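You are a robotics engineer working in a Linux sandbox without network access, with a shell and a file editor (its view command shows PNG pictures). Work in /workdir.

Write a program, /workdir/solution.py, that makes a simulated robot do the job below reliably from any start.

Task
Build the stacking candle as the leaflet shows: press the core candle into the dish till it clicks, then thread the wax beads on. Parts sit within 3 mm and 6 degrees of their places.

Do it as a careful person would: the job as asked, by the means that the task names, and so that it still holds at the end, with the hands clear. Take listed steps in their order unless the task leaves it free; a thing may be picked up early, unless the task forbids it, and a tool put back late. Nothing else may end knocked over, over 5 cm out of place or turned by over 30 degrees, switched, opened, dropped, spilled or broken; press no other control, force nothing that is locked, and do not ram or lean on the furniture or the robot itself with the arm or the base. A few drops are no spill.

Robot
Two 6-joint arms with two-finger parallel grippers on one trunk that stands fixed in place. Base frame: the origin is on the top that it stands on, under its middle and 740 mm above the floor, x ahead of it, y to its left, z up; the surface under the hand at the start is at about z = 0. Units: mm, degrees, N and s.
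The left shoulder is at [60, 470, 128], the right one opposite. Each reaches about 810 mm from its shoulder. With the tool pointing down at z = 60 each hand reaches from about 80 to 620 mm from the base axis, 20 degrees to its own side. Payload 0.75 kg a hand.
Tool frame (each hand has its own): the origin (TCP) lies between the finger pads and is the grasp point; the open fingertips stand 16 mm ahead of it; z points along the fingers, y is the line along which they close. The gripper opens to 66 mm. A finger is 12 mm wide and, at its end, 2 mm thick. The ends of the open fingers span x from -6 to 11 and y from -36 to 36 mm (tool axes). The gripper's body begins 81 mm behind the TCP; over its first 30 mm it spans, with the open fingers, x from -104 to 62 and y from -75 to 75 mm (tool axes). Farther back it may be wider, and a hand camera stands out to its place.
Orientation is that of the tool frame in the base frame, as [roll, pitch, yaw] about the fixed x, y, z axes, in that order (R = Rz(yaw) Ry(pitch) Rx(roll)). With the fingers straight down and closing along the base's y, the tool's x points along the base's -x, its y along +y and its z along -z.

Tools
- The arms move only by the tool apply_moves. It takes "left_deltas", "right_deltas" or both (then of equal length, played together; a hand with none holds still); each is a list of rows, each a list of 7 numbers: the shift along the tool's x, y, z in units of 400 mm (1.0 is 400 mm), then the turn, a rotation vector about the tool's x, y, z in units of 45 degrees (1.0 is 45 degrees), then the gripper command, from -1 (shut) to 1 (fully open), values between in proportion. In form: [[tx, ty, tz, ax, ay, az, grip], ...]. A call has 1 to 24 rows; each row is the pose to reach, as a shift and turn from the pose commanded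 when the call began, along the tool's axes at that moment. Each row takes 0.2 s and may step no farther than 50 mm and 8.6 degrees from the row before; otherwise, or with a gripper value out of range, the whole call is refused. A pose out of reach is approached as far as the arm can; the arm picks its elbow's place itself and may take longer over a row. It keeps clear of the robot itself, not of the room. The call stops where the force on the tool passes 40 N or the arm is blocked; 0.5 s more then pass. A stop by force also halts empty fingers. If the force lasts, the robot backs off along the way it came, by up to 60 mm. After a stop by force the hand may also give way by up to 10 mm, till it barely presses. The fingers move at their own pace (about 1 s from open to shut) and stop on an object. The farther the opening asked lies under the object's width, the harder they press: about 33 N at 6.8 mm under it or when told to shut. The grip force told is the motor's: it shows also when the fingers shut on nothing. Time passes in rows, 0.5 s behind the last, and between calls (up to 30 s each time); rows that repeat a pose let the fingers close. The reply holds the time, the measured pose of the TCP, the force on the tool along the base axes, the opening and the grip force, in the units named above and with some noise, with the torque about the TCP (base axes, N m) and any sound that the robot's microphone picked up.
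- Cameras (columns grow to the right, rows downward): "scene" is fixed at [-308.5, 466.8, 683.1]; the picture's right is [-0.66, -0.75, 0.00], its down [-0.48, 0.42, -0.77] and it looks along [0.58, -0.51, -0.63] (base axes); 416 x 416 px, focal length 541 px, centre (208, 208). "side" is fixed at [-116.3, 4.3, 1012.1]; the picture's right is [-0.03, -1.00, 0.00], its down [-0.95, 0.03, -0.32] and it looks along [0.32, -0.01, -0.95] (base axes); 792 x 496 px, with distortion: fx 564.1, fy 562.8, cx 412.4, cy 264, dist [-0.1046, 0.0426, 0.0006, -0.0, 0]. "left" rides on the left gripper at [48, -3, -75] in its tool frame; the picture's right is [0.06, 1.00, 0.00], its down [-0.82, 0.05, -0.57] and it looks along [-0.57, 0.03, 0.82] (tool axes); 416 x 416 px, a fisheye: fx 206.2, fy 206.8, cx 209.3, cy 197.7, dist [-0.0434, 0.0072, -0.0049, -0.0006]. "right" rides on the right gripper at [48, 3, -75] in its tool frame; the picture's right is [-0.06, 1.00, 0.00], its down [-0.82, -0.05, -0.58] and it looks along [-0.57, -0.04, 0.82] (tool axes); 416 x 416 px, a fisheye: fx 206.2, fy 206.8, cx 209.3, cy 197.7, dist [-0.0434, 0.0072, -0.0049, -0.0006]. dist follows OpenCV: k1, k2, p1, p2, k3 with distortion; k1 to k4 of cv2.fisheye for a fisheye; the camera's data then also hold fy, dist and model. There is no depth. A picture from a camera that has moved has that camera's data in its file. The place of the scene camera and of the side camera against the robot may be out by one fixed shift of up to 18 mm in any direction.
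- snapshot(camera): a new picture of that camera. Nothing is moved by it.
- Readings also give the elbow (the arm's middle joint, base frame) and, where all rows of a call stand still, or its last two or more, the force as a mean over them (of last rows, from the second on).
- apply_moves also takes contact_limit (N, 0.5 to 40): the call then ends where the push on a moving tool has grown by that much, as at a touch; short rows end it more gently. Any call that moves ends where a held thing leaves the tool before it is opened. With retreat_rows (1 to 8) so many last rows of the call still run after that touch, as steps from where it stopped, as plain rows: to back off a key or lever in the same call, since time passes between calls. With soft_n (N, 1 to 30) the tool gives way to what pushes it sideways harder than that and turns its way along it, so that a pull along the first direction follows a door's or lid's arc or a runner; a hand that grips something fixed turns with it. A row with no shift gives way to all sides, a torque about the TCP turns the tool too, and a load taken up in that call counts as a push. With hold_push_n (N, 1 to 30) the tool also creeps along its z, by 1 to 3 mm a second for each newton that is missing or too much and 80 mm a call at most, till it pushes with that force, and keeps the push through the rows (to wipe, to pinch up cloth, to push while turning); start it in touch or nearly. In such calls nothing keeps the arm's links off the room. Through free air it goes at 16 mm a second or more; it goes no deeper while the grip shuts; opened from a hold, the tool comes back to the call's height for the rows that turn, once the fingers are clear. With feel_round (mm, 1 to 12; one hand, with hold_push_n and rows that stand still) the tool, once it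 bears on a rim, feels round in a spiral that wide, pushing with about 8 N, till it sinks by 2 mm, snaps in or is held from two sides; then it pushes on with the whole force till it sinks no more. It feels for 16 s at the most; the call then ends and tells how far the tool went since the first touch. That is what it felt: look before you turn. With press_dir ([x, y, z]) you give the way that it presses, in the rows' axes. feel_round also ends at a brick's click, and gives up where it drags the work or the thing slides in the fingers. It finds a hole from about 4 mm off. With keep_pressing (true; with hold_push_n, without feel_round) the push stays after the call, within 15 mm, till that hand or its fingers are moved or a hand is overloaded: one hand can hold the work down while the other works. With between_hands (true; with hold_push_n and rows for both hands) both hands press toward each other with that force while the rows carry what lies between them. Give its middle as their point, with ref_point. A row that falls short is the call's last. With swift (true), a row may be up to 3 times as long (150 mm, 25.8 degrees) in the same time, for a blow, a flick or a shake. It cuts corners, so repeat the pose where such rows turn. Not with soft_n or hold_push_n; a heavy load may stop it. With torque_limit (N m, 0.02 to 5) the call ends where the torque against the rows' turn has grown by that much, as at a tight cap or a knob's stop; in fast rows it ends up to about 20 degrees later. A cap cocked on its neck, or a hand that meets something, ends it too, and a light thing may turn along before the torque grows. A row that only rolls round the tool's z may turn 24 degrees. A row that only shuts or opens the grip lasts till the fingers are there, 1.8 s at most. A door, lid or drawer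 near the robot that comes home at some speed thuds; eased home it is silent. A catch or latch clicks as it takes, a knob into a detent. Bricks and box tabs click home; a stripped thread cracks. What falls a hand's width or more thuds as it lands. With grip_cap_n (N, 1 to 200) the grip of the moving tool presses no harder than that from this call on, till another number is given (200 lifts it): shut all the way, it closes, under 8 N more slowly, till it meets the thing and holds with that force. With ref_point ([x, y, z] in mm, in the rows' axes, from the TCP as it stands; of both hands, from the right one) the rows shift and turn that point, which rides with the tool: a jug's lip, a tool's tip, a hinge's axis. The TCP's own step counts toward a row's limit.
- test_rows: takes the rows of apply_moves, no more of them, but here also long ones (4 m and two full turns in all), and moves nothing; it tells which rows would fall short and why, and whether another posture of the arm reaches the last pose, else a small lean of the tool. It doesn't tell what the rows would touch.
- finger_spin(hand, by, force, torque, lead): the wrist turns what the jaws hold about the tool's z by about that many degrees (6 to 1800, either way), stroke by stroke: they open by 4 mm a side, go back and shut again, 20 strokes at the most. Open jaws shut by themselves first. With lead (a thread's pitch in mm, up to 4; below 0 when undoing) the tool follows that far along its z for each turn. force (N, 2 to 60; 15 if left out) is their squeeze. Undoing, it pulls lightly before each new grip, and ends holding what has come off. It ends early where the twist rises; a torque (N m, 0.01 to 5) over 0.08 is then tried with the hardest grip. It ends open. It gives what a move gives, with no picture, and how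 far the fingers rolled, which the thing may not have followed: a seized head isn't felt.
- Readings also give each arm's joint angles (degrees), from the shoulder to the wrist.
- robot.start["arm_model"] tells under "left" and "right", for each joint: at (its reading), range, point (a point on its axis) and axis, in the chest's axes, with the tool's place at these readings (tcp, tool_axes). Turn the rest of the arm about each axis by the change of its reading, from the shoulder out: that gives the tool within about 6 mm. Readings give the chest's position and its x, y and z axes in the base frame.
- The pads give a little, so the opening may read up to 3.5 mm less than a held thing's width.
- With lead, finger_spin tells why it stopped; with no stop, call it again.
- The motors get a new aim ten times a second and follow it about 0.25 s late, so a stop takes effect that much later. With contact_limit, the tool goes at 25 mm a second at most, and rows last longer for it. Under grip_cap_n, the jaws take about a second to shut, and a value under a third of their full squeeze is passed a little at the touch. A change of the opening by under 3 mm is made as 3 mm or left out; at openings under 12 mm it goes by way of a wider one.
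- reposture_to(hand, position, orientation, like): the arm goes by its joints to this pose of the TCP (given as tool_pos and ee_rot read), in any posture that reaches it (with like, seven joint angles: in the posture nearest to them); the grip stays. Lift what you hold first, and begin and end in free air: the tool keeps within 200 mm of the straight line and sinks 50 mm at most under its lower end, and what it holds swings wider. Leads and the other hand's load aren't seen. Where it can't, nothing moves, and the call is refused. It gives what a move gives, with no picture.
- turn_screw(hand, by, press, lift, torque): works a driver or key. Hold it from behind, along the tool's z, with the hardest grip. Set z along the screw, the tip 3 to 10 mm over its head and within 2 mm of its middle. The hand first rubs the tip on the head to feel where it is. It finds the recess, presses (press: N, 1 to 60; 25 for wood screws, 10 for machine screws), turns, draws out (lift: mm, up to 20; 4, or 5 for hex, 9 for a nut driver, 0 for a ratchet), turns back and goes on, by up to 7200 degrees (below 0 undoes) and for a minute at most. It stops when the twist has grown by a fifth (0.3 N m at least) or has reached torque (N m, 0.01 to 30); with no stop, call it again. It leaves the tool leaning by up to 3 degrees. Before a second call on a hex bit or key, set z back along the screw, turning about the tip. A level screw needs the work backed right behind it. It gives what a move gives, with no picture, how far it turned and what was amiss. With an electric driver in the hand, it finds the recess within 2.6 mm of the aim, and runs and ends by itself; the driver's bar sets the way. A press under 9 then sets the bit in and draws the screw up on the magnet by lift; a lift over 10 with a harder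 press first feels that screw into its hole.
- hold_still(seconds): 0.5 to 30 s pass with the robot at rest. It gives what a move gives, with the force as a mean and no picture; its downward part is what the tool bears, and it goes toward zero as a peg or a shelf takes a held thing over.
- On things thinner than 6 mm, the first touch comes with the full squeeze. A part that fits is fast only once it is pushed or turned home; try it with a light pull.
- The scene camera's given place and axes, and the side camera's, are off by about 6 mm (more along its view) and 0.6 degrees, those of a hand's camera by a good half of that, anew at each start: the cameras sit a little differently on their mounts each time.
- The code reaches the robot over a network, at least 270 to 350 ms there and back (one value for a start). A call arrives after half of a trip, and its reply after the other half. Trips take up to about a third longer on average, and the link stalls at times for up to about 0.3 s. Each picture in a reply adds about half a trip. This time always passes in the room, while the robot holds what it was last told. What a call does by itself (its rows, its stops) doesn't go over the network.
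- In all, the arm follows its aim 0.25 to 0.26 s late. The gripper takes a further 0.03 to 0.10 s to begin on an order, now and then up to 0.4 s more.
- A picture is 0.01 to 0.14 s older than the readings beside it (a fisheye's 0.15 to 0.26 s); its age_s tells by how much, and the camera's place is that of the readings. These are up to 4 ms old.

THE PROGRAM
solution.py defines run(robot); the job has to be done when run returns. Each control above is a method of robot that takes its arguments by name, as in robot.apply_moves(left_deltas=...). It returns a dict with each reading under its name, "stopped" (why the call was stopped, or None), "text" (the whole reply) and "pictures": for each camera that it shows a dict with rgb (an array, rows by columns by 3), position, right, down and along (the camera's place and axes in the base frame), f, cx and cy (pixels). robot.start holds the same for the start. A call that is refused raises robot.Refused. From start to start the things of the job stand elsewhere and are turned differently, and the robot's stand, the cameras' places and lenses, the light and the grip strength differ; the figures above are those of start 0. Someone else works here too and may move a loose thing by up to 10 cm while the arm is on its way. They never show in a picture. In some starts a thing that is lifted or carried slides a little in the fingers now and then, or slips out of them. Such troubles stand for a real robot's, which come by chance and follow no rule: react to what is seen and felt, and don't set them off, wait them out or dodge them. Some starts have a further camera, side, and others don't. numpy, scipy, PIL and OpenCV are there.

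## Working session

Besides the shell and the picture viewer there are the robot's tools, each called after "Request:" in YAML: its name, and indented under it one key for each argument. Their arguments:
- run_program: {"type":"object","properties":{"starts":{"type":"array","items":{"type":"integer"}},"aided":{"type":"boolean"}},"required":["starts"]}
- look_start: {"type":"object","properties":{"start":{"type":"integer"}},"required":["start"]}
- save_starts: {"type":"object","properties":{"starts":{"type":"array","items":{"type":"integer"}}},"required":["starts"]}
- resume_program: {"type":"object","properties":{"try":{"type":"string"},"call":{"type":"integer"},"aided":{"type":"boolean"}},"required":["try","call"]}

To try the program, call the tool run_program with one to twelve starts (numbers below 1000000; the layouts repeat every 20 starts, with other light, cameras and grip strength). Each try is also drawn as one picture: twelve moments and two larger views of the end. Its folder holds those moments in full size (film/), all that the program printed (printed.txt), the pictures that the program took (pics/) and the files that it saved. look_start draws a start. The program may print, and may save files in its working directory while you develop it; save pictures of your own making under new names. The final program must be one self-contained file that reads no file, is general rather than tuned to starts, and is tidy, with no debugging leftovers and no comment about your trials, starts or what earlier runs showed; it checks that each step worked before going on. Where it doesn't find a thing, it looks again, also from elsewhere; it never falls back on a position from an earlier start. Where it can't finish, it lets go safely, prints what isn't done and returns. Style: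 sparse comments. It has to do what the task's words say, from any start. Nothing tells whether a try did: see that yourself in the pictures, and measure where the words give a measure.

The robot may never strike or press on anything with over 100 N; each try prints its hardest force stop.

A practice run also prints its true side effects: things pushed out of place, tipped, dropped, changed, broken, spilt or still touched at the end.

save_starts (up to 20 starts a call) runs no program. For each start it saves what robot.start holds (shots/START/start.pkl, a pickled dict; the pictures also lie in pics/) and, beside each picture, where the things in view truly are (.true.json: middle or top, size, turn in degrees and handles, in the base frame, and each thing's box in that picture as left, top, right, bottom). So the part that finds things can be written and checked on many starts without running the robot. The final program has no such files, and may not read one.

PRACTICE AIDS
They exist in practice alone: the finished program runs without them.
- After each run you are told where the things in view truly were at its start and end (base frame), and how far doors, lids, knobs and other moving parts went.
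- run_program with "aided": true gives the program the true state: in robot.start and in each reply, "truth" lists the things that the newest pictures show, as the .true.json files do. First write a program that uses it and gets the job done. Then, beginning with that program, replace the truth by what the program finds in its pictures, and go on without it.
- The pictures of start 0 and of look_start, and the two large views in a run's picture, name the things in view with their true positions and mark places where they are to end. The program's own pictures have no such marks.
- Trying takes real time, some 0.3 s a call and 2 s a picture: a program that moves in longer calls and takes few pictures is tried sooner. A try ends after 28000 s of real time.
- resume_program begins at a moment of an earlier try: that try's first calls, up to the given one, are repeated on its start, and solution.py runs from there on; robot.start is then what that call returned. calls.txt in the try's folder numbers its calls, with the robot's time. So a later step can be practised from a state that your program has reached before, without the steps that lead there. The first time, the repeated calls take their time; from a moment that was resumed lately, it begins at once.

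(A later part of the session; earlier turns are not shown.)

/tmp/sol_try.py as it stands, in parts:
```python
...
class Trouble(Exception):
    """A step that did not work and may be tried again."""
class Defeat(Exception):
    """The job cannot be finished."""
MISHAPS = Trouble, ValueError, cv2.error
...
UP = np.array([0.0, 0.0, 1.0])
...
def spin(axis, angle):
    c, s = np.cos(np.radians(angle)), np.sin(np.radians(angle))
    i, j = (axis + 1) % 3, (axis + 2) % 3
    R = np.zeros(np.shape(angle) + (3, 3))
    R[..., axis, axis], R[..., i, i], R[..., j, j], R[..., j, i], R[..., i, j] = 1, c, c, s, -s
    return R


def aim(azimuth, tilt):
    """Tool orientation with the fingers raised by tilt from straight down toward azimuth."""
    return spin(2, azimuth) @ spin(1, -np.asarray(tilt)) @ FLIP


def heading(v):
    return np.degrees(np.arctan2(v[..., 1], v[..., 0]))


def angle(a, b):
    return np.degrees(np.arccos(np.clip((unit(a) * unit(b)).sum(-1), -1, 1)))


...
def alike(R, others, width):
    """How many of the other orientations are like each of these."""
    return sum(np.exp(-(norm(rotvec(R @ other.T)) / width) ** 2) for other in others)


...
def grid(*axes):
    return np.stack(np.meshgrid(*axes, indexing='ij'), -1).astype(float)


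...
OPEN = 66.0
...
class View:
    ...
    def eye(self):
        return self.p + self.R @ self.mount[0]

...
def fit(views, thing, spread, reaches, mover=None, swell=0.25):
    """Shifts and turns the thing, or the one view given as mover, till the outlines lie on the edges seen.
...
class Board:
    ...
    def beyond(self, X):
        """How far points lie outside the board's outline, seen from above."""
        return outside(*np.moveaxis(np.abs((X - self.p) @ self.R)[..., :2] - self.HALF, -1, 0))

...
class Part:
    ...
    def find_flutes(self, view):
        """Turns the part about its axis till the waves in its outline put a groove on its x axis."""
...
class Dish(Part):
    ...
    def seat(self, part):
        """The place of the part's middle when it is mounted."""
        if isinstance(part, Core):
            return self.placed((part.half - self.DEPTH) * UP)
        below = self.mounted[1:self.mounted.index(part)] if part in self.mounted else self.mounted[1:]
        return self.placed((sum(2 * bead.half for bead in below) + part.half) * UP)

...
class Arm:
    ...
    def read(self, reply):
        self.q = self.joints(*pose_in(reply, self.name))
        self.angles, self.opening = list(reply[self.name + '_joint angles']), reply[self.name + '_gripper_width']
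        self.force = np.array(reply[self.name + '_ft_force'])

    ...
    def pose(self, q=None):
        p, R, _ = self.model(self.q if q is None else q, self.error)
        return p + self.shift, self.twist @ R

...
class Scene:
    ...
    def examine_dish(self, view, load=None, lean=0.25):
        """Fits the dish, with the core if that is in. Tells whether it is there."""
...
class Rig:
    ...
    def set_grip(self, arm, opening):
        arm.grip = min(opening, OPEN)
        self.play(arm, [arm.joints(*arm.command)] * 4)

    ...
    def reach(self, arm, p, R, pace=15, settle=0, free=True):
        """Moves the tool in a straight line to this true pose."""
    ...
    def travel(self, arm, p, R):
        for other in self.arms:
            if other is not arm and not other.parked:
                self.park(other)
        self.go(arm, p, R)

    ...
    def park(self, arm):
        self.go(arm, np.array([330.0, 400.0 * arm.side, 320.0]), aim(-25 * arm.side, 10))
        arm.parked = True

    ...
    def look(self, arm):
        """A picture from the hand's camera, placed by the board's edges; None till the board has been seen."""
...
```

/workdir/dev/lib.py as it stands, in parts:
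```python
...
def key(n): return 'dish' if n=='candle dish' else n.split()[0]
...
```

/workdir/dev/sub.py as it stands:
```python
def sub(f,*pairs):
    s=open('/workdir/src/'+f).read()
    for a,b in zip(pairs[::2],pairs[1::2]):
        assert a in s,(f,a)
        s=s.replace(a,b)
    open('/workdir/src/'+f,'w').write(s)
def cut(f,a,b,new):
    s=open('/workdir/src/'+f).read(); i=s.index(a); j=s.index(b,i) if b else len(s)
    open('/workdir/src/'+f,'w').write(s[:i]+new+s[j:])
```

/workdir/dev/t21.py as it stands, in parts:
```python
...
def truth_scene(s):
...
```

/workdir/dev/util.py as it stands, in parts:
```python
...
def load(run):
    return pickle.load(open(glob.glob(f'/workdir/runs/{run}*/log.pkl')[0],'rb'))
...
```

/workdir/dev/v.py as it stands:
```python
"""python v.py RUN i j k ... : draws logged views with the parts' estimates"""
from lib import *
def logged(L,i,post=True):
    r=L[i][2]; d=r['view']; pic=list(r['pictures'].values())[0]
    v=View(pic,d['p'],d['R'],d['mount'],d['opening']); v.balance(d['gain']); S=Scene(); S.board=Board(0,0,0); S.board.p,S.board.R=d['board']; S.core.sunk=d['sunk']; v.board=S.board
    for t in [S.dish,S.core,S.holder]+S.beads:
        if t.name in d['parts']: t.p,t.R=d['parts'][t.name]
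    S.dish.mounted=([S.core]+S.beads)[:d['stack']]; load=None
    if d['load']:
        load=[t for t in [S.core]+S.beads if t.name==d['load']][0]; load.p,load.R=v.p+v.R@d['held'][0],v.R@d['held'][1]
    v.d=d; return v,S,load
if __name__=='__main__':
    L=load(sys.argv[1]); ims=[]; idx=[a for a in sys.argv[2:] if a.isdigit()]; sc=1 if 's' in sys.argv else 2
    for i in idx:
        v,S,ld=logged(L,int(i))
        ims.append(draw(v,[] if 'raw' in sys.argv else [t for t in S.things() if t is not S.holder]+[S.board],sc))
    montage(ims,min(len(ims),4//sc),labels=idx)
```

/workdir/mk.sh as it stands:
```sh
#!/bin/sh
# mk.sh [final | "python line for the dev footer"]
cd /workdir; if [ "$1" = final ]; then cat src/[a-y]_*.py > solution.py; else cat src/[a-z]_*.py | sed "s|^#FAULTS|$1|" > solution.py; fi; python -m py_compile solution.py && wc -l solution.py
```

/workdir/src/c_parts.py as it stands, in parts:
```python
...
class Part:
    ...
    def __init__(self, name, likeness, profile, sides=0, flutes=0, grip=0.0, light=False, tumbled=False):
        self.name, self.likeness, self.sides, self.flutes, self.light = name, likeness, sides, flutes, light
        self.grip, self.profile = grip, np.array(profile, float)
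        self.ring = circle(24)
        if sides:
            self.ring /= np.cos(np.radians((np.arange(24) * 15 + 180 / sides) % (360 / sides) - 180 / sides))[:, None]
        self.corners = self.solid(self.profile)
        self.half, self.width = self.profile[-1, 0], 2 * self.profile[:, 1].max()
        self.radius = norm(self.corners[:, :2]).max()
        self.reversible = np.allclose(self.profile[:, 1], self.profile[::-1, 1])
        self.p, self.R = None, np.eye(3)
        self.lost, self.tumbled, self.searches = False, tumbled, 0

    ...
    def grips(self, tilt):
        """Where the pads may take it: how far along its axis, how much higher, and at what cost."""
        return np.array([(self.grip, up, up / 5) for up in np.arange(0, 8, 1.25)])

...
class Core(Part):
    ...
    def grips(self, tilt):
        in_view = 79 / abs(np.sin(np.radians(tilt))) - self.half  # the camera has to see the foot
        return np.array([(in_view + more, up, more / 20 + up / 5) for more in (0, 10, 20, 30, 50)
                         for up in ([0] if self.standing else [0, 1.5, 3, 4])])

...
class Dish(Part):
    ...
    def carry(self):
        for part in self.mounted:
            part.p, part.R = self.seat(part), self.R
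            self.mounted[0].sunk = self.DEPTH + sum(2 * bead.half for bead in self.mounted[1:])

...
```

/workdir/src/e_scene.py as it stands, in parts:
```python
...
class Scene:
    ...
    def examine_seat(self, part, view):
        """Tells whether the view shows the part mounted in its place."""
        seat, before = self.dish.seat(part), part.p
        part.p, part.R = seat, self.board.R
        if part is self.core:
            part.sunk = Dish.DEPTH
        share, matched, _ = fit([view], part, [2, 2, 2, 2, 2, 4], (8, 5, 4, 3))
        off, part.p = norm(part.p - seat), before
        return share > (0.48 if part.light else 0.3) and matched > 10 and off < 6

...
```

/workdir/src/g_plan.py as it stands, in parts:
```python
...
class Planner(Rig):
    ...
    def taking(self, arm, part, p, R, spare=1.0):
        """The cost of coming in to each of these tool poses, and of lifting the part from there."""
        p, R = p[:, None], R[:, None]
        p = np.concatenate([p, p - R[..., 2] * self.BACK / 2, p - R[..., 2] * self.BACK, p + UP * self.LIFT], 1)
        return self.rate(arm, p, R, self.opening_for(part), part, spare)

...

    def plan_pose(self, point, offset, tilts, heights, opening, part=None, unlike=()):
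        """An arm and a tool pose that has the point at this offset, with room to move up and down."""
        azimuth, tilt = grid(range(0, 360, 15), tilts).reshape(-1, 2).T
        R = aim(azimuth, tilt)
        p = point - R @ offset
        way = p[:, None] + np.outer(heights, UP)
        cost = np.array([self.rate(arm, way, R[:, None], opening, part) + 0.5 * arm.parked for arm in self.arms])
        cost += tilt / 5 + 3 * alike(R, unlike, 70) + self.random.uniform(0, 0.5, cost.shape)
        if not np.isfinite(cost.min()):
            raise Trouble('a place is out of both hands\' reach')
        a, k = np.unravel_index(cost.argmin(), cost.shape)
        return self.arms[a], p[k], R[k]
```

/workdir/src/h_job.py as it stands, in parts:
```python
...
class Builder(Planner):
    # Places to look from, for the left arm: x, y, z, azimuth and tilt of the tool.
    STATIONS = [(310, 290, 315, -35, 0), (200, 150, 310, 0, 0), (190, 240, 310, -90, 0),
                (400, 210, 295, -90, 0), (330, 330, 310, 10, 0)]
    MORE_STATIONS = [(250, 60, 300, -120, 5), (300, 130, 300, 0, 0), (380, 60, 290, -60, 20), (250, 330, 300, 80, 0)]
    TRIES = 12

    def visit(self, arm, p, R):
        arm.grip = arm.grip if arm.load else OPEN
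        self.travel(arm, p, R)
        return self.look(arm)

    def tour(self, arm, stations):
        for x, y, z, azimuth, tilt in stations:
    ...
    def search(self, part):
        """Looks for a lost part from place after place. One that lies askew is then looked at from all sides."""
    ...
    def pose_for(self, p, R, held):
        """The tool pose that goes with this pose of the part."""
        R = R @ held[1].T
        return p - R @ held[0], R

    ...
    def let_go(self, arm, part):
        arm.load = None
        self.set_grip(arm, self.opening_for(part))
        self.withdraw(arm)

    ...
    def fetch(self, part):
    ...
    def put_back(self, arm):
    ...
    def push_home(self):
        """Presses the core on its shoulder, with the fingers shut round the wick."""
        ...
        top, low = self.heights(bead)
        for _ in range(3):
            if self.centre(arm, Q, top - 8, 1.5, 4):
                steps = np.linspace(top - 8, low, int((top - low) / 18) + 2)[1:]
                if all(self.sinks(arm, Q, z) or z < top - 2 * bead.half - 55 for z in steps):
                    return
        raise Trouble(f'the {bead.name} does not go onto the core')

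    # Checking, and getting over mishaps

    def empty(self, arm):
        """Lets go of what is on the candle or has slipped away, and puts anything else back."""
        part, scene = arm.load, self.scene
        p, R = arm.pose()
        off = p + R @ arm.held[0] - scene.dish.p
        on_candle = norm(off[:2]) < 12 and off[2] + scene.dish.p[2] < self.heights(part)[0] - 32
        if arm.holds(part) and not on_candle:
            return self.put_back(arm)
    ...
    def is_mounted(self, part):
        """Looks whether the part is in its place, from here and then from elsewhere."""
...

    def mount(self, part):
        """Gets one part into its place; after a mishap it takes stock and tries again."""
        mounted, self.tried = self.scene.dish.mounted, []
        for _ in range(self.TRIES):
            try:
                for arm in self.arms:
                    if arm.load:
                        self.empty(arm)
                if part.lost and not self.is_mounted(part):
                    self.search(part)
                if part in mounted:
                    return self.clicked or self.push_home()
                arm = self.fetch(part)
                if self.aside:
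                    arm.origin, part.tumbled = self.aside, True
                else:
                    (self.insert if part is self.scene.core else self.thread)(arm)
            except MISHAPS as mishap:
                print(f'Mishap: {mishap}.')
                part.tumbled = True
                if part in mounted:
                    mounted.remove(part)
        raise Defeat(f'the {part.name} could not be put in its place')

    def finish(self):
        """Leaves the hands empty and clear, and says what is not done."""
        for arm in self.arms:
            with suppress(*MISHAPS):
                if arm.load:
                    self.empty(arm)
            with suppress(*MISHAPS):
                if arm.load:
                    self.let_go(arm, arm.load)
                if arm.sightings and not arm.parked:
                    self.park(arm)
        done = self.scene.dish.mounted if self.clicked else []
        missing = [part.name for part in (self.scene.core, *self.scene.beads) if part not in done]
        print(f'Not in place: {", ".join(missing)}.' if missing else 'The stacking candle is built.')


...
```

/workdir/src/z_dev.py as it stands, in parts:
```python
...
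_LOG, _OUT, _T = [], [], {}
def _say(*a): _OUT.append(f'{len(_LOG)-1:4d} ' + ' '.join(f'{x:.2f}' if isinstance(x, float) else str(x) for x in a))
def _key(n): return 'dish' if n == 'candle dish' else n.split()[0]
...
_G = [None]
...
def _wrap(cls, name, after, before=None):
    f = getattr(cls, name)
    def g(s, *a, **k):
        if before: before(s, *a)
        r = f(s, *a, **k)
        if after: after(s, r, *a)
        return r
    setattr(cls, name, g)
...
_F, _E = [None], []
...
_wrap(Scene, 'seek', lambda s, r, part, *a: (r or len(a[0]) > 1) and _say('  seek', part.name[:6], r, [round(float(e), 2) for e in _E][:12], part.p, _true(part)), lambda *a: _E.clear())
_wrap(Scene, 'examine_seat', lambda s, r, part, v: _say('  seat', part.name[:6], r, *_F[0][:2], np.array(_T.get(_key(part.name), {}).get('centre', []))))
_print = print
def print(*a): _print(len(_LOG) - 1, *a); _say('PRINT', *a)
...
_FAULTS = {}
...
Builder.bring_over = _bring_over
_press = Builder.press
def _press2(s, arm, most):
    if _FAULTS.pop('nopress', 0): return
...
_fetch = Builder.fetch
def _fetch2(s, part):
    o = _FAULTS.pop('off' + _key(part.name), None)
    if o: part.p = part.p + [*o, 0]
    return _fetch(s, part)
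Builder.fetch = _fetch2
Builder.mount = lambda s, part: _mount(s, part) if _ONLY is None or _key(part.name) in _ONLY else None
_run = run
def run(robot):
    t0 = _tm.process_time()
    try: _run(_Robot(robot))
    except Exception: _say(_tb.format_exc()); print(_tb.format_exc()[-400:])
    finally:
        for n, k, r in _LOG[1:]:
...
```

```bash
cd /workdir/dev; cat util.py | head -30; cat > t47.py <<'E'
"""yaw of a mounted bead"""
from v import *
import re
for d in sorted(sum([glob.glob(f'/workdir/runs/{p}*') for p in sys.argv[1:]],[])):
    L=pickle.load(open(d+'/log.pkl','rb')); T={}
    for n,k,r in L:
        for t in r.get('truth',[]): T[key(t['name'])]=t
    o=d.split('/')[-1]
    for nm,bi in (('pink f',0),('yellow',1),('purple',4)):
      for i in re.findall(r'(\d+)   seat %s True'%nm,open(d+'/trace.txt').read()):
        v,S,_=logged(L,int(i)); b=S.beads[bi]; S.examine_dish(v); per=360/(b.sides or b.flutes); res=[]
        true=(T[key(b.name)]['yaw']-T['dish']['yaw']+per/2)%per-per/2
        for t0 in (0,-20,20) if b.sides else (0,):
            b.p,b.R=S.dish.seat(b),S.board.R@spin(2,t0)
            sh,m,g=fit([v],b,[2,2,2,1,1,12 if b.sides else .01],(8,5,4,3))
            if b.flutes:
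                R=b.R; b.find_flutes(v)
                if R is b.R: sh=0
            res.append((sh*m,sh,(heading(S.board.R.T@b.R[:,0])+per/2)%per-per/2))
        _,sh,y=max(res); o+=f' | {nm[:2]} true {true:5.1f} est {y:5.1f} ({res[0][2]:5.1f}) sh {sh:.2f}'
    print(o)
E
python t47.py 023 026 027 029
```

```text
import pickle, numpy as np, cv2, glob, sys
def load(run):
    return pickle.load(open(glob.glob(f'/workdir/runs/{run}*/log.pkl')[0],'rb'))
def montage(ims,cols=4,out='/tmp/m.png',scale=1,labels=None):
    H=max(i.shape[0] for i in ims); W=max(i.shape[1] for i in ims)
    t=[]
    for k,i in enumerate(ims):
        a=np.zeros((H,W,3),np.uint8); a[:i.shape[0],:i.shape[1]]=i if i.ndim==3 else i[...,None]
        if scale!=1: a=cv2.resize(a,None,fx=scale,fy=scale,interpolation=cv2.INTER_CUBIC if scale>1 else cv2.INTER_AREA)
        if labels: cv2.putText(a,str(labels[k]),(3,14),0,0.5,(255,255,0),1)
        t.append(a)
    while len(t)%cols: t.append(t[0]*0)
    M=np.vstack([np.hstack(t[r:r+cols]) for r in range(0,len(t),cols)])
    cv2.imwrite(out,M[:,:,::-1])
def show(L,idx,cols=4,scale=1,out='/tmp/m.png',crop=None):
    ims=[];lab=[]
    for i in idx:
        for c,p in L[i][2]['pictures'].items():
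            im=p['rgb']
            if crop: im=im[crop[1]:crop[3],crop[0]:crop[2]]
            ims.append(im);lab.append(f'{i} {c}')
    montage(ims,cols,out,scale,lab)
023_start201 | pi true  -6.0 est  -6.1 ( -6.1) sh 0.65 | ye true   0.0 est  -1.4 (  0.2) sh 0.70 | pu true   0.0 est   0.7 (  0.7) sh 0.58
023_start203 | pi true  -5.5 est  -6.1 ( -6.1) sh 0.68 | ye true   0.0 est  -1.0 ( -1.0) sh 0.65 | pu true   1.0 est   0.9 (  0.5) sh 0.60
023_start205 | pi true   3.0 est   2.6 (  2.6) sh 0.68 | ye true   1.0 est   0.8 (  0.8) sh 0.63 | pu true   0.0 est  -0.0 ( -0.0) sh 0.69
023_start207 | pi true  -3.5 est  -4.8 ( -4.8) sh 0.67 | ye true   0.0 est  -0.2 ( -0.2) sh 0.65 | pu true   0.0 est   0.2 (  0.7) sh 0.66
023_start210 | pi true   7.5 est   7.6 (  7.6) sh 0.67 | ye true   0.0 est   1.0 ( -0.3) sh 0.69 | pu true   0.0 est  -0.3 ( -0.0) sh 0.62
023_start217 | pi true  11.0 est -11.1 (-11.1) sh 0.67 | ye true   1.0 est   0.6 (  0.6) sh 0.67 | pu true   0.0 est  -0.3 ( -0.4) sh 0.76
023_start218 | pi true   8.0 est   8.1 (  8.1) sh 0.69 | ye true  -3.0 est  -1.3 ( -2.6) sh 0.59 | pu true   0.0 est   0.3 (  0.3) sh 0.61
023_start219 | pi true   7.0 est   6.8 (  6.8) sh 0.65 | ye true  -2.0 est  -1.2 ( -1.2) sh 0.75 | pu true   0.0 est  -0.3 ( -0.5) sh 0.74
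026_start240 | pi true   8.0 est   7.6 (  7.6) sh 0.67 | ye true   0.0 est  -0.3 ( -0.3) sh 0.65 | pu true   1.0 est   0.6 (  0.6) sh 0.69
026_start243 | pi true   0.0 est  -0.4 ( -0.4) sh 0.63 | ye true   2.0 est   1.8 (  2.7) sh 0.69 | pu true   1.0 est   0.3 (  0.3) sh 0.63
026_start245 | pi true  -2.5 est  -2.4 ( -2.4) sh 0.67 | ye true   0.0 est  -0.5 ( -0.5) sh 0.73 | pu true   0.0 est   0.5 ( -0.2) sh 0.67
026_start246 | pi true  -1.0 est  -0.3 ( -0.3) sh 0.66 | ye true   1.0 est   1.3 (  0.3) sh 0.65 | pu true   0.0 est  -3.7 (  1.1) sh 0.69
026_start248 | pi true   0.5 est   2.9 (  2.9) sh 0.68 | ye true  -2.0 est  -3.1 ( -3.1) sh 0.73 | pu true   0.0 est   1.1 (  0.6) sh 0.68
026_start249 | pi true  -0.5 est   0.3 (  0.3) sh 0.64 | ye true  -4.0 est  -3.4 ( -3.4) sh 0.67 | pu true   0.0 est   0.0 (  0.0) sh 0.69
026_start251 | pi true   0.5 est   2.2 (  2.2) sh 0.65 | ye true  -1.0 est  -0.8 ( -0.8) sh 0.71 | pu true   0.0 est   1.0 (  0.2) sh 0.74
026_start254 | pi true   0.5 est   1.2 (  1.2) sh 0.65 | ye true   0.0 est   0.3 (  0.3) sh 0.67 | pu true   0.0 est   0.6 ( -0.1) sh 0.60
027_start260 | pi true   2.0 est   2.7 (  2.7) sh 0.70 | ye true  -1.0 est  -2.3 ( -1.2) sh 0.68 | pu true   1.0 est   1.1 (  1.1) sh 0.66
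027_start261 | pi true  -1.0 est  -1.6 ( -1.6) sh 0.67 | ye true   2.0 est   3.2 (  2.0) sh 0.63 | pu true  -1.0 est  -0.6 ( -1.1) sh 0.57
027_start262 | pi true   1.5 est   1.3 (  1.3) sh 0.63 | ye true  -2.0 est  -2.7 ( -2.2) sh 0.70 | pu true   0.0 est   0.1 (  0.5) sh 0.67
027_start264 | pi true  -3.0 est  -3.3 ( -3.3) sh 0.66 | ye true   1.0 est   0.8 (  0.8) sh 0.64 | pu true   1.0 est   0.5 (  0.5) sh 0.65
027_start267 | pi true  -1.0 est  -1.4 ( -1.4) sh 0.65 | ye true   2.0 est   1.6 (  1.6) sh 0.67 | pu true   0.0 est  -0.2 ( -0.2) sh 0.62
027_start270 | pi true   1.0 est   0.9 (  0.9) sh 0.64 | ye true   1.0 est   0.9 (  0.9) sh 0.70 | pu true   1.0 est   1.2 (  0.8) sh 0.62
027_start272 | pi true  -0.5 est  -0.1 ( -0.1) sh 0.68 | ye true   1.0 est   0.8 (  0.8) sh 0.67 | pu true   0.0 est   0.4 (  0.4) sh 0.73
027_start273 | pi true   1.5 est   1.7 (  1.7) sh 0.72 | ye true  -1.0 est   1.0 ( -0.2) sh 0.70 | pu true   0.0 est  -1.2 ( -1.2) sh 0.54
027_start275 | pi true  -1.0 est  -1.3 ( -1.3) sh 0.65 | ye true   3.0 est   2.0 (  2.0) sh 0.73 | pu true   0.0 est  -0.9 ( -0.3) sh 0.72
027_start276 | pi true   0.0 est   0.3 (  0.3) sh 0.65 | ye true  -1.0 est  -1.1 ( -0.2) sh 0.56 | pu true   0.0 est   1.1 (  0.4) sh 0.61
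027_start277 | pi true   1.0 est   0.8 (  0.8) sh 0.64 | ye true   1.0 est   1.5 (  0.7) sh 0.67 | pu true   1.0 est   0.6 (  0.2) sh 0.72
027_start279 | pi true   0.0 est   1.0 (  1.0) sh 0.69 | ye true   0.0 est  -0.7 (  0.6) sh 0.58 | pu true  -1.0 est  -0.6 ( -0.8) sh 0.71
029_start308 | pi true  -2.0 est   0.9 (  0.9) sh 0.66 | ye true  14.0 est  15.7 ( 14.1) sh 0.71 | pu true   0.0 est   1.6 (  1.8) sh 0.76
029_start315 | pi true   0.0 est  -0.9 ( -0.9) sh 0.64 | ye true   3.0 est   0.3 (  1.0) sh 0.67 | pu true   0.0 est   0.6 (  0.5) sh 0.72
029_start318 | pi true   0.0 est   0.3 (  0.3) sh 0.65 | ye true   1.0 est   2.1 (  1.7) sh 0.62 | pu true   0.0 est   0.3 ( -0.0) sh 0.63
029_start6005 | pi true  -1.5 est  -1.7 ( -1.7) sh 0.67 | ye true   1.0 est   2.1 (  2.1) sh 0.69 | pu true   1.0 est   0.7 (  0.7) sh 0.65
```

```bash
cd /workdir/dev; python - <<'E'
from sub import *
sub('c_parts.py','''        self.p, self.R = None, np.eye(3)
        self.lost''','''        self.p, self.R, self.twist = None, np.eye(3), 0.0
        self.lost''')
sub('e_scene.py','''        """Tells whether the view shows the part mounted in its place."""''','''        """Tells whether the view shows the part mounted in its place, and notes its twist against the board."""''',
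'''        share, matched, _ = fit([view], part, [2, 2, 2, 2, 2, 4], (8, 5, 4, 3))
''','''        share, matched, _ = fit([view], part, [2, 2, 2, 2, 2, 12 if part.sides else 0.01], (8, 5, 4, 3))
        if part.flutes:
            part.find_flutes(view)
        part.twist = heading(part.R[:, 0] @ self.board.R)
''')
sub('h_job.py','''    # Checking, and getting over mishaps
''','''    def square_up(self, bead):
        """Takes a mounted bead from the side and turns its flats or flutes in line with the board."""
        dish, self.tried = self.scene.dish, []
        bead.R = self.scene.board.R @ spin(2, bead.twist)
        _, arm, held, axes = min(self.grips(bead, (58, 66)), key=lambda option: option[0])
        p, R = self.pose_for(bead.p, axes, held)
        arm.grip = OPEN
        self.travel(arm, p - self.BACK * R[:, 2], R)
        try:
            for back in (30, 0):
                if not self.scene.examine_dish(self.look(arm)):
                    raise Trouble('the candle does not stand where it was')
                p, R = self.pose_for(bead.p + 2 * UP, axes, held)
                self.reach(arm, p - back * R[:, 2], R, settle=2)
            self.set_grip(arm, 0)
            p, R = arm.pose()
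            turn = spin(2, -bead.twist)
            self.reach(arm, dish.p + turn @ (p - dish.p), turn @ R, pace=6, free=False)
        finally:
            self.let_go(arm, bead)
        self.park(arm)

    # Checking, and getting over mishaps
''')
cut('h_job.py','    def mount(self, part):','    def finish(self):','''    def transfer(self, part):
        arm = self.fetch(part)
        if self.aside:
            arm.origin, part.tumbled = self.aside, True
        else:
            (self.insert if part is self.scene.core else self.thread)(arm)

    def mount(self, part):
        """Gets one part into its place, taking stock after each step and each mishap."""
        mounted, self.tried, turns = self.scene.dish.mounted, [], 0
        for _ in range(self.TRIES):
            try:
                for arm in self.arms:
                    if arm.load:
                        self.empty(arm)
                if part.lost and not self.is_mounted(part):
                    self.search(part)
                if part not in mounted:
                    self.transfer(part)
                elif abs(part.twist) > 4.5 and turns < 2:
                    turns += 1
                    self.square_up(part)
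                else:
                    return self.clicked or self.push_home()
            except MISHAPS as mishap:
                print(f'Mishap: {mishap}.')
                part.tumbled = True
            if part in mounted:
                mounted.remove(part)
        raise Defeat(f'the {part.name} could not be put in its place')

''')
sub('h_job.py','TRIES = 12','TRIES = 14')
sub('z_dev.py','''_press = Builder.press
''','''_bring2 = Builder.bring_over
def _bring_over2(s, arm):
    Q = _bring2(s, arm); t = _FAULTS.pop('turn' + _key(arm.load.name), 0)
    return Q @ spin(2, t)
Builder.bring_over = _bring_over2
_wrap(Builder, 'square_up', None, lambda s, b: _say('SQUARE', b.name[:6], b.twist))
_press = Builder.press
''',"""_say('  seat', part.name[:6], r, *_F[0][:2],""","""_say('  seat', part.name[:6], r, *_F[0][:2], 'twist', part.twist, _T.get(_key(part.name), {}).get('yaw', 0) - _T.get('dish', {}).get('yaw', 0),""",
'''    if o: part.p = part.p + [*o, 0]
''','''    if o: part.p = part.p + [*o, 0]
    o = _FAULTS.pop('put' + _key(part.name), None)
    if o:
        was = part.p, part.R; arm = _fetch(s, part); b0, b1 = _G[0]; held = arm.held
        to = b0.p + b0.R @ b1.R.T @ (np.array([*o, 0]) - b1.p); to[2] = part.half + 11 * (s.scene.board.beyond(to) < 0); best = (1e9,)
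        for t in range(0, 360, 15):
            p, R = s.pose_for(to, spin(2, t), held); c = s.taking(arm, part, p[None], R[None])[0]
            if c < best[0]: best = c, t
        arm.origin = to, spin(2, best[1]); s.put_back(arm); s.park(arm); part.p, part.R = was; s.tried = []; _say('PUT', best)
''')
E
cat > t48.py <<'E'
from t21 import *
for s in range(20):
    P,posts=truth_scene(s); S=P.scene; S.dish.p=S.dish.p+15*UP; o=f'{s:2d}'; S.dish.mounted=[S.core]
    for b in S.beads:
        S.dish.mounted.append(b); S.dish.carry()
        for tw in (-10,20) if b.sides or b.flutes else ():
            b.R=S.board.R@spin(2,tw); g=list(P.grips(b,(58,66)))
            if not g: o+=' NONE'; continue
            c,arm,held,axes=min(g,key=lambda o:o[0]); R=axes@held[1].T; p=b.p-R@held[0]; R2=spin(2,-tw)@R
            o+=f' {b.name[:2]}:{arm.name[0]}{angle(R[:,2],-UP):.0f} az{heading(R[:,2]):.0f} up{p[2]-b.p[2]:.0f} c{c:.1f}/{P.taking(arm,b,p[None],R2[None],0)[0]:.1f}'
    print(o)
E
python t48.py
```

```text
 0 pi:l58 az-122 up8 c0.4/0.5 pi:l58 az-122 up8 c0.4/6.4 ye:l66 az-107 up7 c1.5/2.0 ye:l58 az-17 up8 c1.5/2.4 pu:l66 az-17 up7 c1.6/inf pu:r66 az103 up7 c1.5/2.5
 1 pi:r58 az111 up8 c0.4/0.9 pi:r58 az111 up8 c0.4/0.8 ye:r58 az21 up8 c1.5/1.9 ye:r66 az111 up7 c1.5/2.9 pu:l66 az-99 up7 c1.6/1.9 pu:r66 az111 up7 c1.6/1.9
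 2 pi:r58 az5 up8 c0.4/0.5 pi:r58 az5 up8 c0.4/0.6 ye:l66 az-100 up7 c1.5/2.1 ye:r66 az110 up7 c1.5/2.3 pu:l66 az-100 up7 c1.6/1.7 pu:r66 az110 up7 c1.6/1.7
 3 pi:r58 az114 up8 c0.4/1.0 pi:r58 az114 up8 c0.4/0.8 ye:l58 az-96 up8 c1.6/2.3 ye:r66 az114 up7 c1.5/2.9 pu:l66 az-96 up7 c1.8/2.2 pu:r66 az114 up7 c1.5/1.8
 4 pi:r58 az116 up8 c0.4/1.0 pi:r58 az116 up8 c0.4/0.7 ye:r58 az26 up8 c1.5/1.9 ye:r66 az116 up7 c1.5/2.5 pu:l66 az-94 up7 c1.8/2.2 pu:r66 az116 up7 c1.5/1.8
 5 pi:r58 az17 up8 c0.4/0.6 pi:r58 az17 up8 c0.4/inf ye:r58 az17 up8 c1.5/1.8 ye:r66 az107 up7 c1.6/inf pu:l66 az-103 up7 c1.6/1.9 pu:r66 az17 up7 c1.6/inf
 6 pi:l58 az-17 up8 c0.4/inf pi:l58 az-17 up8 c0.4/1.2 ye:l58 az-32 up8 c1.7/1.7 ye:r66 az118 up7 c1.5/2.4 pu:l66 az-92 up7 c2.0/2.6 pu:r66 az118 up7 c1.6/1.7
 7 pi:l58 az-119 up8 c0.4/0.5 pi:l58 az-119 up8 c0.4/6.4 ye:l58 az-104 up8 c1.6/2.1 ye:r58 az106 up8 c1.6/3.7 pu:l66 az-104 up7 c1.7/2.0 pu:r66 az106 up7 c1.7/2.8
 8 pi:l58 az-13 up8 c0.4/inf pi:l58 az-13 up8 c0.4/0.9 ye:l58 az-103 up8 c1.6/1.8 ye:l58 az-13 up8 c1.5/2.1 pu:l66 az-13 up7 c1.5/inf pu:r66 az107 up7 c1.5/2.1
 9 pi:l58 az-113 up8 c0.4/0.5 pi:l58 az-113 up8 c0.4/6.4 ye:r58 az22 up8 c1.5/1.8 ye:r66 az112 up7 c1.5/4.3 pu:l66 az-98 up7 c1.7/2.2 pu:r66 az22 up7 c1.6/inf
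10 pi:l58 az-15 up8 c0.4/inf pi:l58 az-15 up8 c0.4/1.0 ye:l58 az-30 up8 c1.7/1.7 ye:r66 az120 up7 c1.5/2.3 pu:r66 az90 up7 c2.0/1.7 pu:r66 az120 up7 c1.6/1.7
11 pi:l58 az-117 up8 c0.4/0.5 pi:l58 az-117 up8 c0.4/6.4 ye:l58 az-102 up8 c1.6/1.9 ye:l58 az-12 up8 c1.5/2.1 pu:l58 az-12 up8 c1.6/inf pu:r66 az108 up7 c1.5/1.9
12 pi:l58 az-119 up8 c0.4/0.5 pi:l58 az-119 up8 c0.4/6.5 ye:l58 az-104 up8 c1.6/2.0 ye:r58 az106 up8 c1.6/2.6 pu:l66 az-104 up7 c1.6/1.8 pu:r66 az106 up7 c1.7/2.2
13 pi:r58 az15 up8 c0.4/0.5 pi:r58 az15 up8 c0.4/inf ye:r58 az15 up8 c1.5/1.8 ye:r66 az105 up7 c1.6/inf pu:l66 az-105 up7 c1.5/1.7 pu:r66 az15 up7 c1.6/inf
14 pi:l58 az-117 up8 c0.4/0.4 pi:l58 az-117 up8 c0.4/6.4 ye:l58 az-102 up8 c1.5/2.0 ye:r58 az108 up8 c1.5/2.4 pu:l66 az-102 up7 c1.6/1.8 pu:r66 az108 up7 c1.6/1.9
15 pi:l58 az-124 up8 c0.4/0.5 pi:l58 az-124 up8 c0.4/6.4 ye:l66 az-109 up7 c1.5/2.2 ye:l58 az-19 up8 c1.5/2.3 pu:l66 az-19 up7 c1.6/inf pu:r66 az101 up7 c1.6/3.2
16 pi:r66 az114 up7 c0.4/1.4 pi:r66 az114 up7 c0.4/2.8 ye:r58 az24 up8 c1.6/2.0 ye:r66 az114 up7 c1.5/2.4 pu:l66 az-96 up7 c1.6/2.1 pu:r66 az114 up7 c1.6/1.9
17 pi:r58 az106 up8 c0.4/0.9 pi:r58 az106 up8 c0.4/0.8 ye:r58 az16 up8 c1.5/1.8 ye:r66 az106 up7 c1.5/3.1 pu:l66 az-104 up7 c1.6/1.7 pu:r66 az16 up7 c1.5/inf
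18 pi:r66 az114 up7 c0.4/1.4 pi:r66 az114 up7 c0.4/1.7 ye:r58 az24 up8 c1.6/2.0 ye:r66 az114 up7 c1.5/2.5 pu:l66 az-96 up7 c1.6/2.2 pu:r66 az114 up7 c1.6/1.9
19 pi:r58 az5 up8 c0.4/0.5 pi:r58 az5 up8 c0.4/1.0 ye:l58 az-100 up8 c1.5/2.0 ye:r66 az110 up7 c1.5/2.4 pu:l66 az-100 up7 c1.6/1.8 pu:r66 az110 up7 c1.6/1.8
```

```bash
cd /workdir/dev; python - <<'E'
from sub import *
cut('h_job.py','    def square_up(self, bead):','    # Checking, and','''    def square_up(self, bead):
        """Takes a mounted bead from the side and turns its flats or flutes in line with the board."""
        arm, before, after = self.plan_turn(bead)
        arm.grip, offset = OPEN, 2 * UP - before @ self.PAD
        self.travel(arm, bead.p + offset - self.BACK * before[:, 2], before)
        try:
            for back in (30, 0):
                if not self.scene.examine_dish(self.look(arm)):
                    raise Trouble('the candle does not stand where it was')
                self.reach(arm, bead.p + offset - back * before[:, 2], before, settle=2)
            self.set_grip(arm, 0)
            p, R = arm.pose()
            self.reach(arm, bead.p + after @ R.T @ (p - bead.p), after, pace=6, free=False)
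        finally:
            self.let_go(arm, bead)
        self.park(arm)

''')
sub('g_plan.py','''    def plan_pose(self''','''    def plan_turn(self, bead):
        """An arm, and the tool's axes before and after it takes the twist out of a mounted bead."""
        R = self.scene.board.R @ aim(*grid(np.arange(90, 450, 360 / (bead.sides or 24)), (58, 66)).reshape(-1, 2).T)
        ends = spin(2, bead.twist) @ R, R
        return self.cheapest([sum(self.taking(arm, bead, bead.p - R @ self.PAD, R) for R in ends)
                              for arm in self.arms], *ends)

    def cheapest(self, cost, *choices):
        """The arm and the choices that go with the least cost, from a row of costs for each arm."""
        if not np.isfinite(np.min(cost)):
            raise Trouble('a place is out of both hands\\' reach')
        a, k = np.unravel_index(np.argmin(cost), np.shape(cost))
        return self.arms[a], *(choice[k] for choice in choices)

    def plan_pose(self''','''        cost += tilt / 5 + 3 * alike(R, unlike, 70) + self.random.uniform(0, 0.5, cost.shape)
        if not np.isfinite(cost.min()):
            raise Trouble('a place is out of both hands\\' reach')
        a, k = np.unravel_index(cost.argmin(), cost.shape)
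        return self.arms[a], p[k], R[k]
''','''        return self.cheapest(cost + tilt / 5 + 3 * alike(R, unlike, 70) + self.random.uniform(0, 0.5, cost.shape), p, R)
''')
s=open('/workdir/src/g_plan.py').read()
i=s.index('    def cheapest'); j=s.index('    def plan_pose'); k=s.index('    def plan_turn')
s=s[:k]+s[i:j]+s[k:i]+s[j:]
open('/workdir/src/g_plan.py','w').write(s)
E
cat > t48.py <<'E'
from t21 import *
for s in range(0,20,2):
    P,posts=truth_scene(s); S=P.scene; S.dish.p=S.dish.p+15*UP; o=f'{s:2d}'; S.dish.mounted=[S.core]
    for b in S.beads:
        S.dish.mounted.append(b); S.dish.carry()
        for b.twist in (-10,20) if b.sides or b.flutes else ():
            arm,R,R2=P.plan_turn(b); c=[P.taking(arm,b,(b.p-r@P.PAD)[None],r[None])[0] for r in (R,R2)]
            o+=f' {b.name[:2]}:{arm.name[0]}{angle(R[:,2],-UP):.0f} az{heading(R[:,2]):.0f} c{c[0]:.1f}/{c[1]:.1f}'
    print(o)
E
python t48.py; cd ..; ./mk.sh "_FAULTS = {'turnpink': 9, 'turnyellow': -18, 'turnpurple': 15}; _ONLY=['core','pink','yellow','green','white','purple']"
```

```text
 0 pi:l58 az-122 c0.4/0.4 pi:l58 az-92 c0.7/0.4 ye:l58 az-107 c1.6/1.6 ye:l58 az-17 c1.5/2.1 pu:l66 az-107 c1.6/1.8 pu:r66 az103 c1.5/2.5
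 2 pi:r58 az5 c0.4/0.4 pi:r58 az20 c0.5/0.4 ye:l58 az-100 c1.5/1.7 ye:r58 az110 c1.5/1.6 pu:l66 az-100 c1.6/1.6 pu:r66 az110 c1.6/1.7
 4 pi:r58 az101 c0.5/0.4 pi:r58 az116 c0.4/0.6 ye:l58 az-34 c1.7/1.5 ye:r58 az116 c1.5/1.7 pu:r66 az86 c2.0/1.7 pu:r66 az116 c1.5/1.7
 6 pi:r58 az103 c0.5/0.4 pi:r58 az118 c0.4/0.6 ye:l58 az-32 c1.7/1.5 ye:r58 az118 c1.5/1.7 pu:r66 az88 c2.1/1.6 pu:r66 az118 c1.6/1.6
 8 pi:l58 az-118 c0.4/0.4 pi:l58 az-13 c0.4/0.9 ye:l58 az-103 c1.6/1.7 ye:l58 az-13 c1.5/1.7 pu:l66 az-103 c1.7/1.8 pu:r66 az107 c1.5/2.0
10 pi:r58 az105 c0.5/0.4 pi:r58 az120 c0.4/0.6 ye:l58 az-30 c1.7/1.5 ye:r58 az120 c1.5/1.7 pu:r66 az90 c2.0/1.6 pu:r66 az120 c1.6/1.6
12 pi:l58 az-119 c0.4/0.4 pi:l58 az-104 c0.5/1.0 ye:l58 az-104 c1.6/1.8 ye:r58 az106 c1.6/2.2 pu:l66 az-104 c1.6/1.7 pu:r66 az106 c1.7/2.1
14 pi:l58 az-117 c0.4/0.4 pi:l58 az-102 c0.4/0.9 ye:l58 az-102 c1.5/1.8 ye:r58 az108 c1.5/2.0 pu:l66 az-102 c1.6/1.8 pu:r66 az108 c1.6/1.8
16 pi:r58 az99 c0.5/0.4 pi:r58 az114 c0.4/0.5 ye:l58 az-36 c1.8/1.5 ye:r58 az114 c1.5/1.6 pu:l66 az-96 c1.6/2.0 pu:r66 az114 c1.6/1.8
18 pi:r58 az99 c0.5/0.4 pi:r58 az114 c0.4/0.6 ye:r58 az24 c1.6/1.8 ye:r58 az114 c1.5/1.7 pu:l66 az-96 c1.6/2.1 pu:r66 az114 c1.6/1.8
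1823 solution.py
```

Request:
run_program:
  starts: [320,325,333,336]
  aided: true

```text
start 320: the program ran to its end; ended at 720 s after 325 calls; force stops 0; side effects: none; picture: runs/030_start320/film.png
truly, at the start (base frame, mm): candle dish middle [296.0, 50.0, 26.0], turned -97.0 degrees; pink fluted bead middle [371.0, -245.0, 20.0], turned -133.0 degrees; yellow hexagon bead middle [252.0, -121.0, 21.0], turned -3.0 degrees; green ball bead middle [170.0, 33.0, 29.0], turned 17.0 degrees; white disc bead middle [162.0, 257.0, 14.0], turned -56.0 degrees; purple square bead middle [207.0, -237.0, 13.0], turned -10.0 degrees; orange disc bead middle [280.0, 248.0, 19.0], turned -170.0 degrees; blue cone bead middle [409.0, -60.0, 25.0], turned -139.0 degrees; core candle middle [381.0, 171.0, 113.0], turned -97.0 degrees; grooved post middle [408.0, -395.0, 81.0], turned -90.0 degrees; grooved post middle [348.0, -395.0, 81.0], turned -90.0 degrees; grooved post middle [288.0, -395.0, 81.0], turned -90.0 degrees; lantern roof middle [368.0, -520.0, 40.0], turned -90.0 degrees; grooved post middle [228.0, -395.0, 81.0], turned -90.0 degrees; beeswax candle middle [233.0, -480.0, 43.0], turned -90.0 degrees; candle cup middle [233.0, -570.0, 24.0], turned -90.0 degrees
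truly, at the end (base frame, mm): candle dish middle [296.0, 50.0, 26.0], turned -97.0 degrees; pink fluted bead middle [296.0, 50.0, 53.0], turned -28.0 degrees; yellow hexagon bead middle [296.0, 50.0, 75.0], turned 82.0 degrees; green ball bead middle [296.0, 50.0, 103.0], turned -47.0 degrees; white disc bead middle [296.0, 50.0, 128.0], turned 27.0 degrees; purple square bead middle [297.0, 51.0, 149.0], turned 83.0 degrees; orange disc bead middle [280.0, 248.0, 19.0], turned -170.0 degrees; blue cone bead middle [409.0, -60.0, 25.0], turned -139.0 degrees; core candle middle [296.0, 50.0, 126.0], turned -146.0 degrees; grooved post middle [348.0, -395.0, 81.0], turned -90.0 degrees; grooved post middle [288.0, -395.0, 81.0], turned -90.0 degrees; grooved post middle [408.0, -395.0, 81.0], turned -90.0 degrees; grooved post middle [228.0, -395.0, 81.0], turned -90.0 degrees; beeswax candle middle [233.0, -480.0, 43.0], turned -90.0 degrees; lantern roof middle [368.0, -520.0, 40.0], turned -90.0 degrees; candle cup middle [233.0, -570.0, 24.0], turned -90.0 degrees
325 Not in place: orange disc bead, blue cone bead.
325 calls 326 cpu 29

start 325: the program ran to its end; ended at 680 s after 314 calls; force stops 0; side effects: none; picture: runs/030_start325/film.png
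truly, at the start (base frame, mm): candle dish middle [276.0, -50.0, 26.0], turned -93.0 degrees; pink fluted bead middle [352.0, -230.0, 23.0], turned -7.0 degrees; yellow hexagon bead middle [344.0, 244.0, 16.0], turned 93.0 degrees; green ball bead middle [107.0, -197.0, 18.0], turned -36.0 degrees; white disc bead middle [259.0, 309.0, 8.0], turned 100.0 degrees; purple square bead middle [343.0, -320.0, 24.0], turned -22.0 degrees; orange disc bead middle [299.0, 110.0, 19.0], turned 46.0 degrees; blue cone bead middle [425.0, -322.0, 14.0], turned -85.0 degrees; core candle middle [352.0, 77.0, 113.0], turned -93.0 degrees; stacking candle work board middle [276.0, -50.0, 17.0], turned -93.0 degrees; stacking candle leaflet middle [575.0, -23.0, 133.0], turned -89.0 degrees; grooved post middle [288.0, -395.0, 81.0], turned -90.0 degrees; grooved post middle [348.0, -395.0, 81.0], turned -90.0 degrees; grooved post middle [228.0, -395.0, 81.0], turned -90.0 degrees; grooved post middle [408.0, -395.0, 81.0], turned -90.0 degrees
truly, at the end (base frame, mm): candle dish middle [276.0, -49.0, 26.0], turned -93.0 degrees; pink fluted bead middle [277.0, -49.0, 53.0], turned 155.0 degrees; yellow hexagon bead middle [277.0, -49.0, 75.0], turned -31.0 degrees; green ball bead middle [276.0, -50.0, 103.0], turned 164.0 degrees; white disc bead middle [276.0, -50.0, 128.0], turned -66.0 degrees; purple square bead middle [277.0, -49.0, 149.0], turned -2.0 degrees; orange disc bead middle [299.0, 110.0, 19.0], turned 46.0 degrees; blue cone bead middle [425.0, -322.0, 14.0], turned -85.0 degrees; core candle middle [276.0, -49.0, 126.0], turned -136.0 degrees; grooved post middle [348.0, -395.0, 81.0], turned -90.0 degrees; grooved post middle [288.0, -395.0, 81.0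], turned -90.0 degrees; grooved post middle [408.0, -395.0, 81.0], turned -90.0 degrees; grooved post middle [228.0, -395.0, 81.0], turned -90.0 degrees; beeswax candle middle [233.0, -480.0, 43.0], turned -90.0 degrees; lantern roof middle [368.0, -520.0, 40.0], turned -90.0 degrees; candle cup middle [233.0, -570.0, 24.0], turned -90.0 degrees
314 Not in place: orange disc bead, blue cone bead.
314 calls 315 cpu 26

start 333: the program ran to its end; ended at 631 s after 294 calls; force stops 0; side effects: none; picture: runs/030_start333/film.png
truly, at the start (base frame, mm): candle dish middle [287.0, -46.0, 26.0], turned -95.0 degrees; pink fluted bead middle [166.0, -34.0, 23.0], turned 101.0 degrees; yellow hexagon bead middle [228.0, 290.0, 10.0], turned -93.0 degrees; green ball bead middle [228.0, -163.0, 29.0], turned -82.0 degrees; white disc bead middle [320.0, 296.0, 8.0], turned -118.0 degrees; purple square bead middle [365.0, -234.0, 24.0], turned 12.0 degrees; orange disc bead middle [317.0, 143.0, 19.0], turned 153.0 degrees; blue cone bead middle [293.0, -190.0, 25.0], turned -22.0 degrees; core candle middle [368.0, 77.0, 113.0], turned -95.0 degrees; stacking candle work board middle [287.0, -46.0, 17.0], turned -95.0 degrees; stacking candle leaflet middle [572.0, -34.0, 133.0], turned -92.0 degrees; grooved post middle [288.0, -395.0, 81.0], turned -90.0 degrees; grooved post middle [348.0, -395.0, 81.0], turned -90.0 degrees; grooved post middle [228.0, -395.0, 81.0], turned -90.0 degrees; grooved post middle [408.0, -395.0, 81.0], turned -90.0 degrees
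truly, at the end (base frame, mm): candle dish middle [286.0, -46.0, 26.0], turned -95.0 degrees; pink fluted bead middle [286.0, -46.0, 53.0], turned 152.0 degrees; yellow hexagon bead middle [286.0, -46.0, 75.0], turned 84.0 degrees; green ball bead middle [286.0, -47.0, 103.0], turned -53.0 degrees; white disc bead middle [286.0, -47.0, 128.0], turned 72.0 degrees; purple square bead middle [287.0, -47.0, 149.0], turned 84.0 degrees; orange disc bead middle [317.0, 143.0, 19.0], turned 153.0 degrees; blue cone bead middle [293.0, -190.0, 25.0], turned -22.0 degrees; core candle middle [286.0, -46.0, 126.0], turned -142.0 degrees; grooved post middle [348.0, -395.0, 81.0], turned -90.0 degrees; grooved post middle [288.0, -395.0, 81.0], turned -90.0 degrees; grooved post middle [408.0, -395.0, 81.0], turned -90.0 degrees; grooved post middle [228.0, -395.0, 81.0], turned -90.0 degrees; beeswax candle middle [233.0, -480.0, 43.0], turned -90.0 degrees; lantern roof middle [368.0, -520.0, 40.0], turned -90.0 degrees; candle cup middle [233.0, -570.0, 24.0], turned -90.0 degrees
294 Not in place: orange disc bead, blue cone bead.
294 calls 295 cpu 21

start 336: the program ran to its end; ended at 622 s after 294 calls; force stops 0; side effects: none; picture: runs/030_start336/film.png
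truly, at the start (base frame, mm): candle dish middle [307.0, -46.0, 26.0], turned -86.0 degrees; pink fluted bead middle [447.0, -290.0, 23.0], turned -1.0 degrees; yellow hexagon bead middle [195.0, 195.0, 21.0], turned -25.0 degrees; green ball bead middle [169.0, -37.0, 29.0], turned 139.0 degrees; white disc bead middle [135.0, 111.0, 14.0], turned 97.0 degrees; purple square bead middle [224.0, -302.0, 24.0], turned 9.0 degrees; orange disc bead middle [279.0, 306.0, 8.0], turned -139.0 degrees; blue cone bead middle [301.0, -154.0, 25.0], turned -42.0 degrees; core candle middle [367.0, 88.0, 113.0], turned -86.0 degrees; grooved post middle [408.0, -395.0, 81.0], turned -90.0 degrees; grooved post middle [348.0, -395.0, 81.0], turned -90.0 degrees; grooved post middle [288.0, -395.0, 81.0], turned -90.0 degrees; lantern roof middle [368.0, -520.0, 40.0], turned -90.0 degrees; grooved post middle [228.0, -395.0, 81.0], turned -90.0 degrees; beeswax candle middle [233.0, -480.0, 43.0], turned -90.0 degrees; candle cup middle [233.0, -570.0, 24.0], turned -90.0 degrees
truly, at the end (base frame, mm): candle dish middle [307.0, -45.0, 26.0], turned -86.0 degrees; pink fluted bead middle [308.0, -44.0, 53.0], turned 140.0 degrees; yellow hexagon bead middle [307.0, -45.0, 75.0], turned -27.0 degrees; green ball bead middle [308.0, -46.0, 103.0], turned -153.0 degrees; white disc bead middle [307.0, -45.0, 128.0], turned -179.0 degrees; purple square bead middle [308.0, -44.0, 149.0], turned -175.0 degrees; orange disc bead middle [279.0, 306.0, 8.0], turned -139.0 degrees; blue cone bead middle [301.0, -154.0, 25.0], turned -42.0 degrees; core candle middle [307.0, -45.0, 126.0], turned -127.0 degrees; grooved post middle [348.0, -395.0, 81.0], turned -90.0 degrees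; grooved post middle [288.0, -395.0, 81.0], turned -90.0 degrees; grooved post middle [408.0, -395.0, 81.0], turned -90.0 degrees; grooved post middle [228.0, -395.0, 81.0], turned -90.0 degrees; beeswax candle middle [233.0, -480.0, 43.0], turned -90.0 degrees; lantern roof middle [368.0, -520.0, 40.0], turned -90.0 degrees; candle cup middle [233.0, -570.0, 24.0], turned -90.0 degrees
294 Not in place: orange disc bead, blue cone bead.
294 calls 295 cpu 25
```

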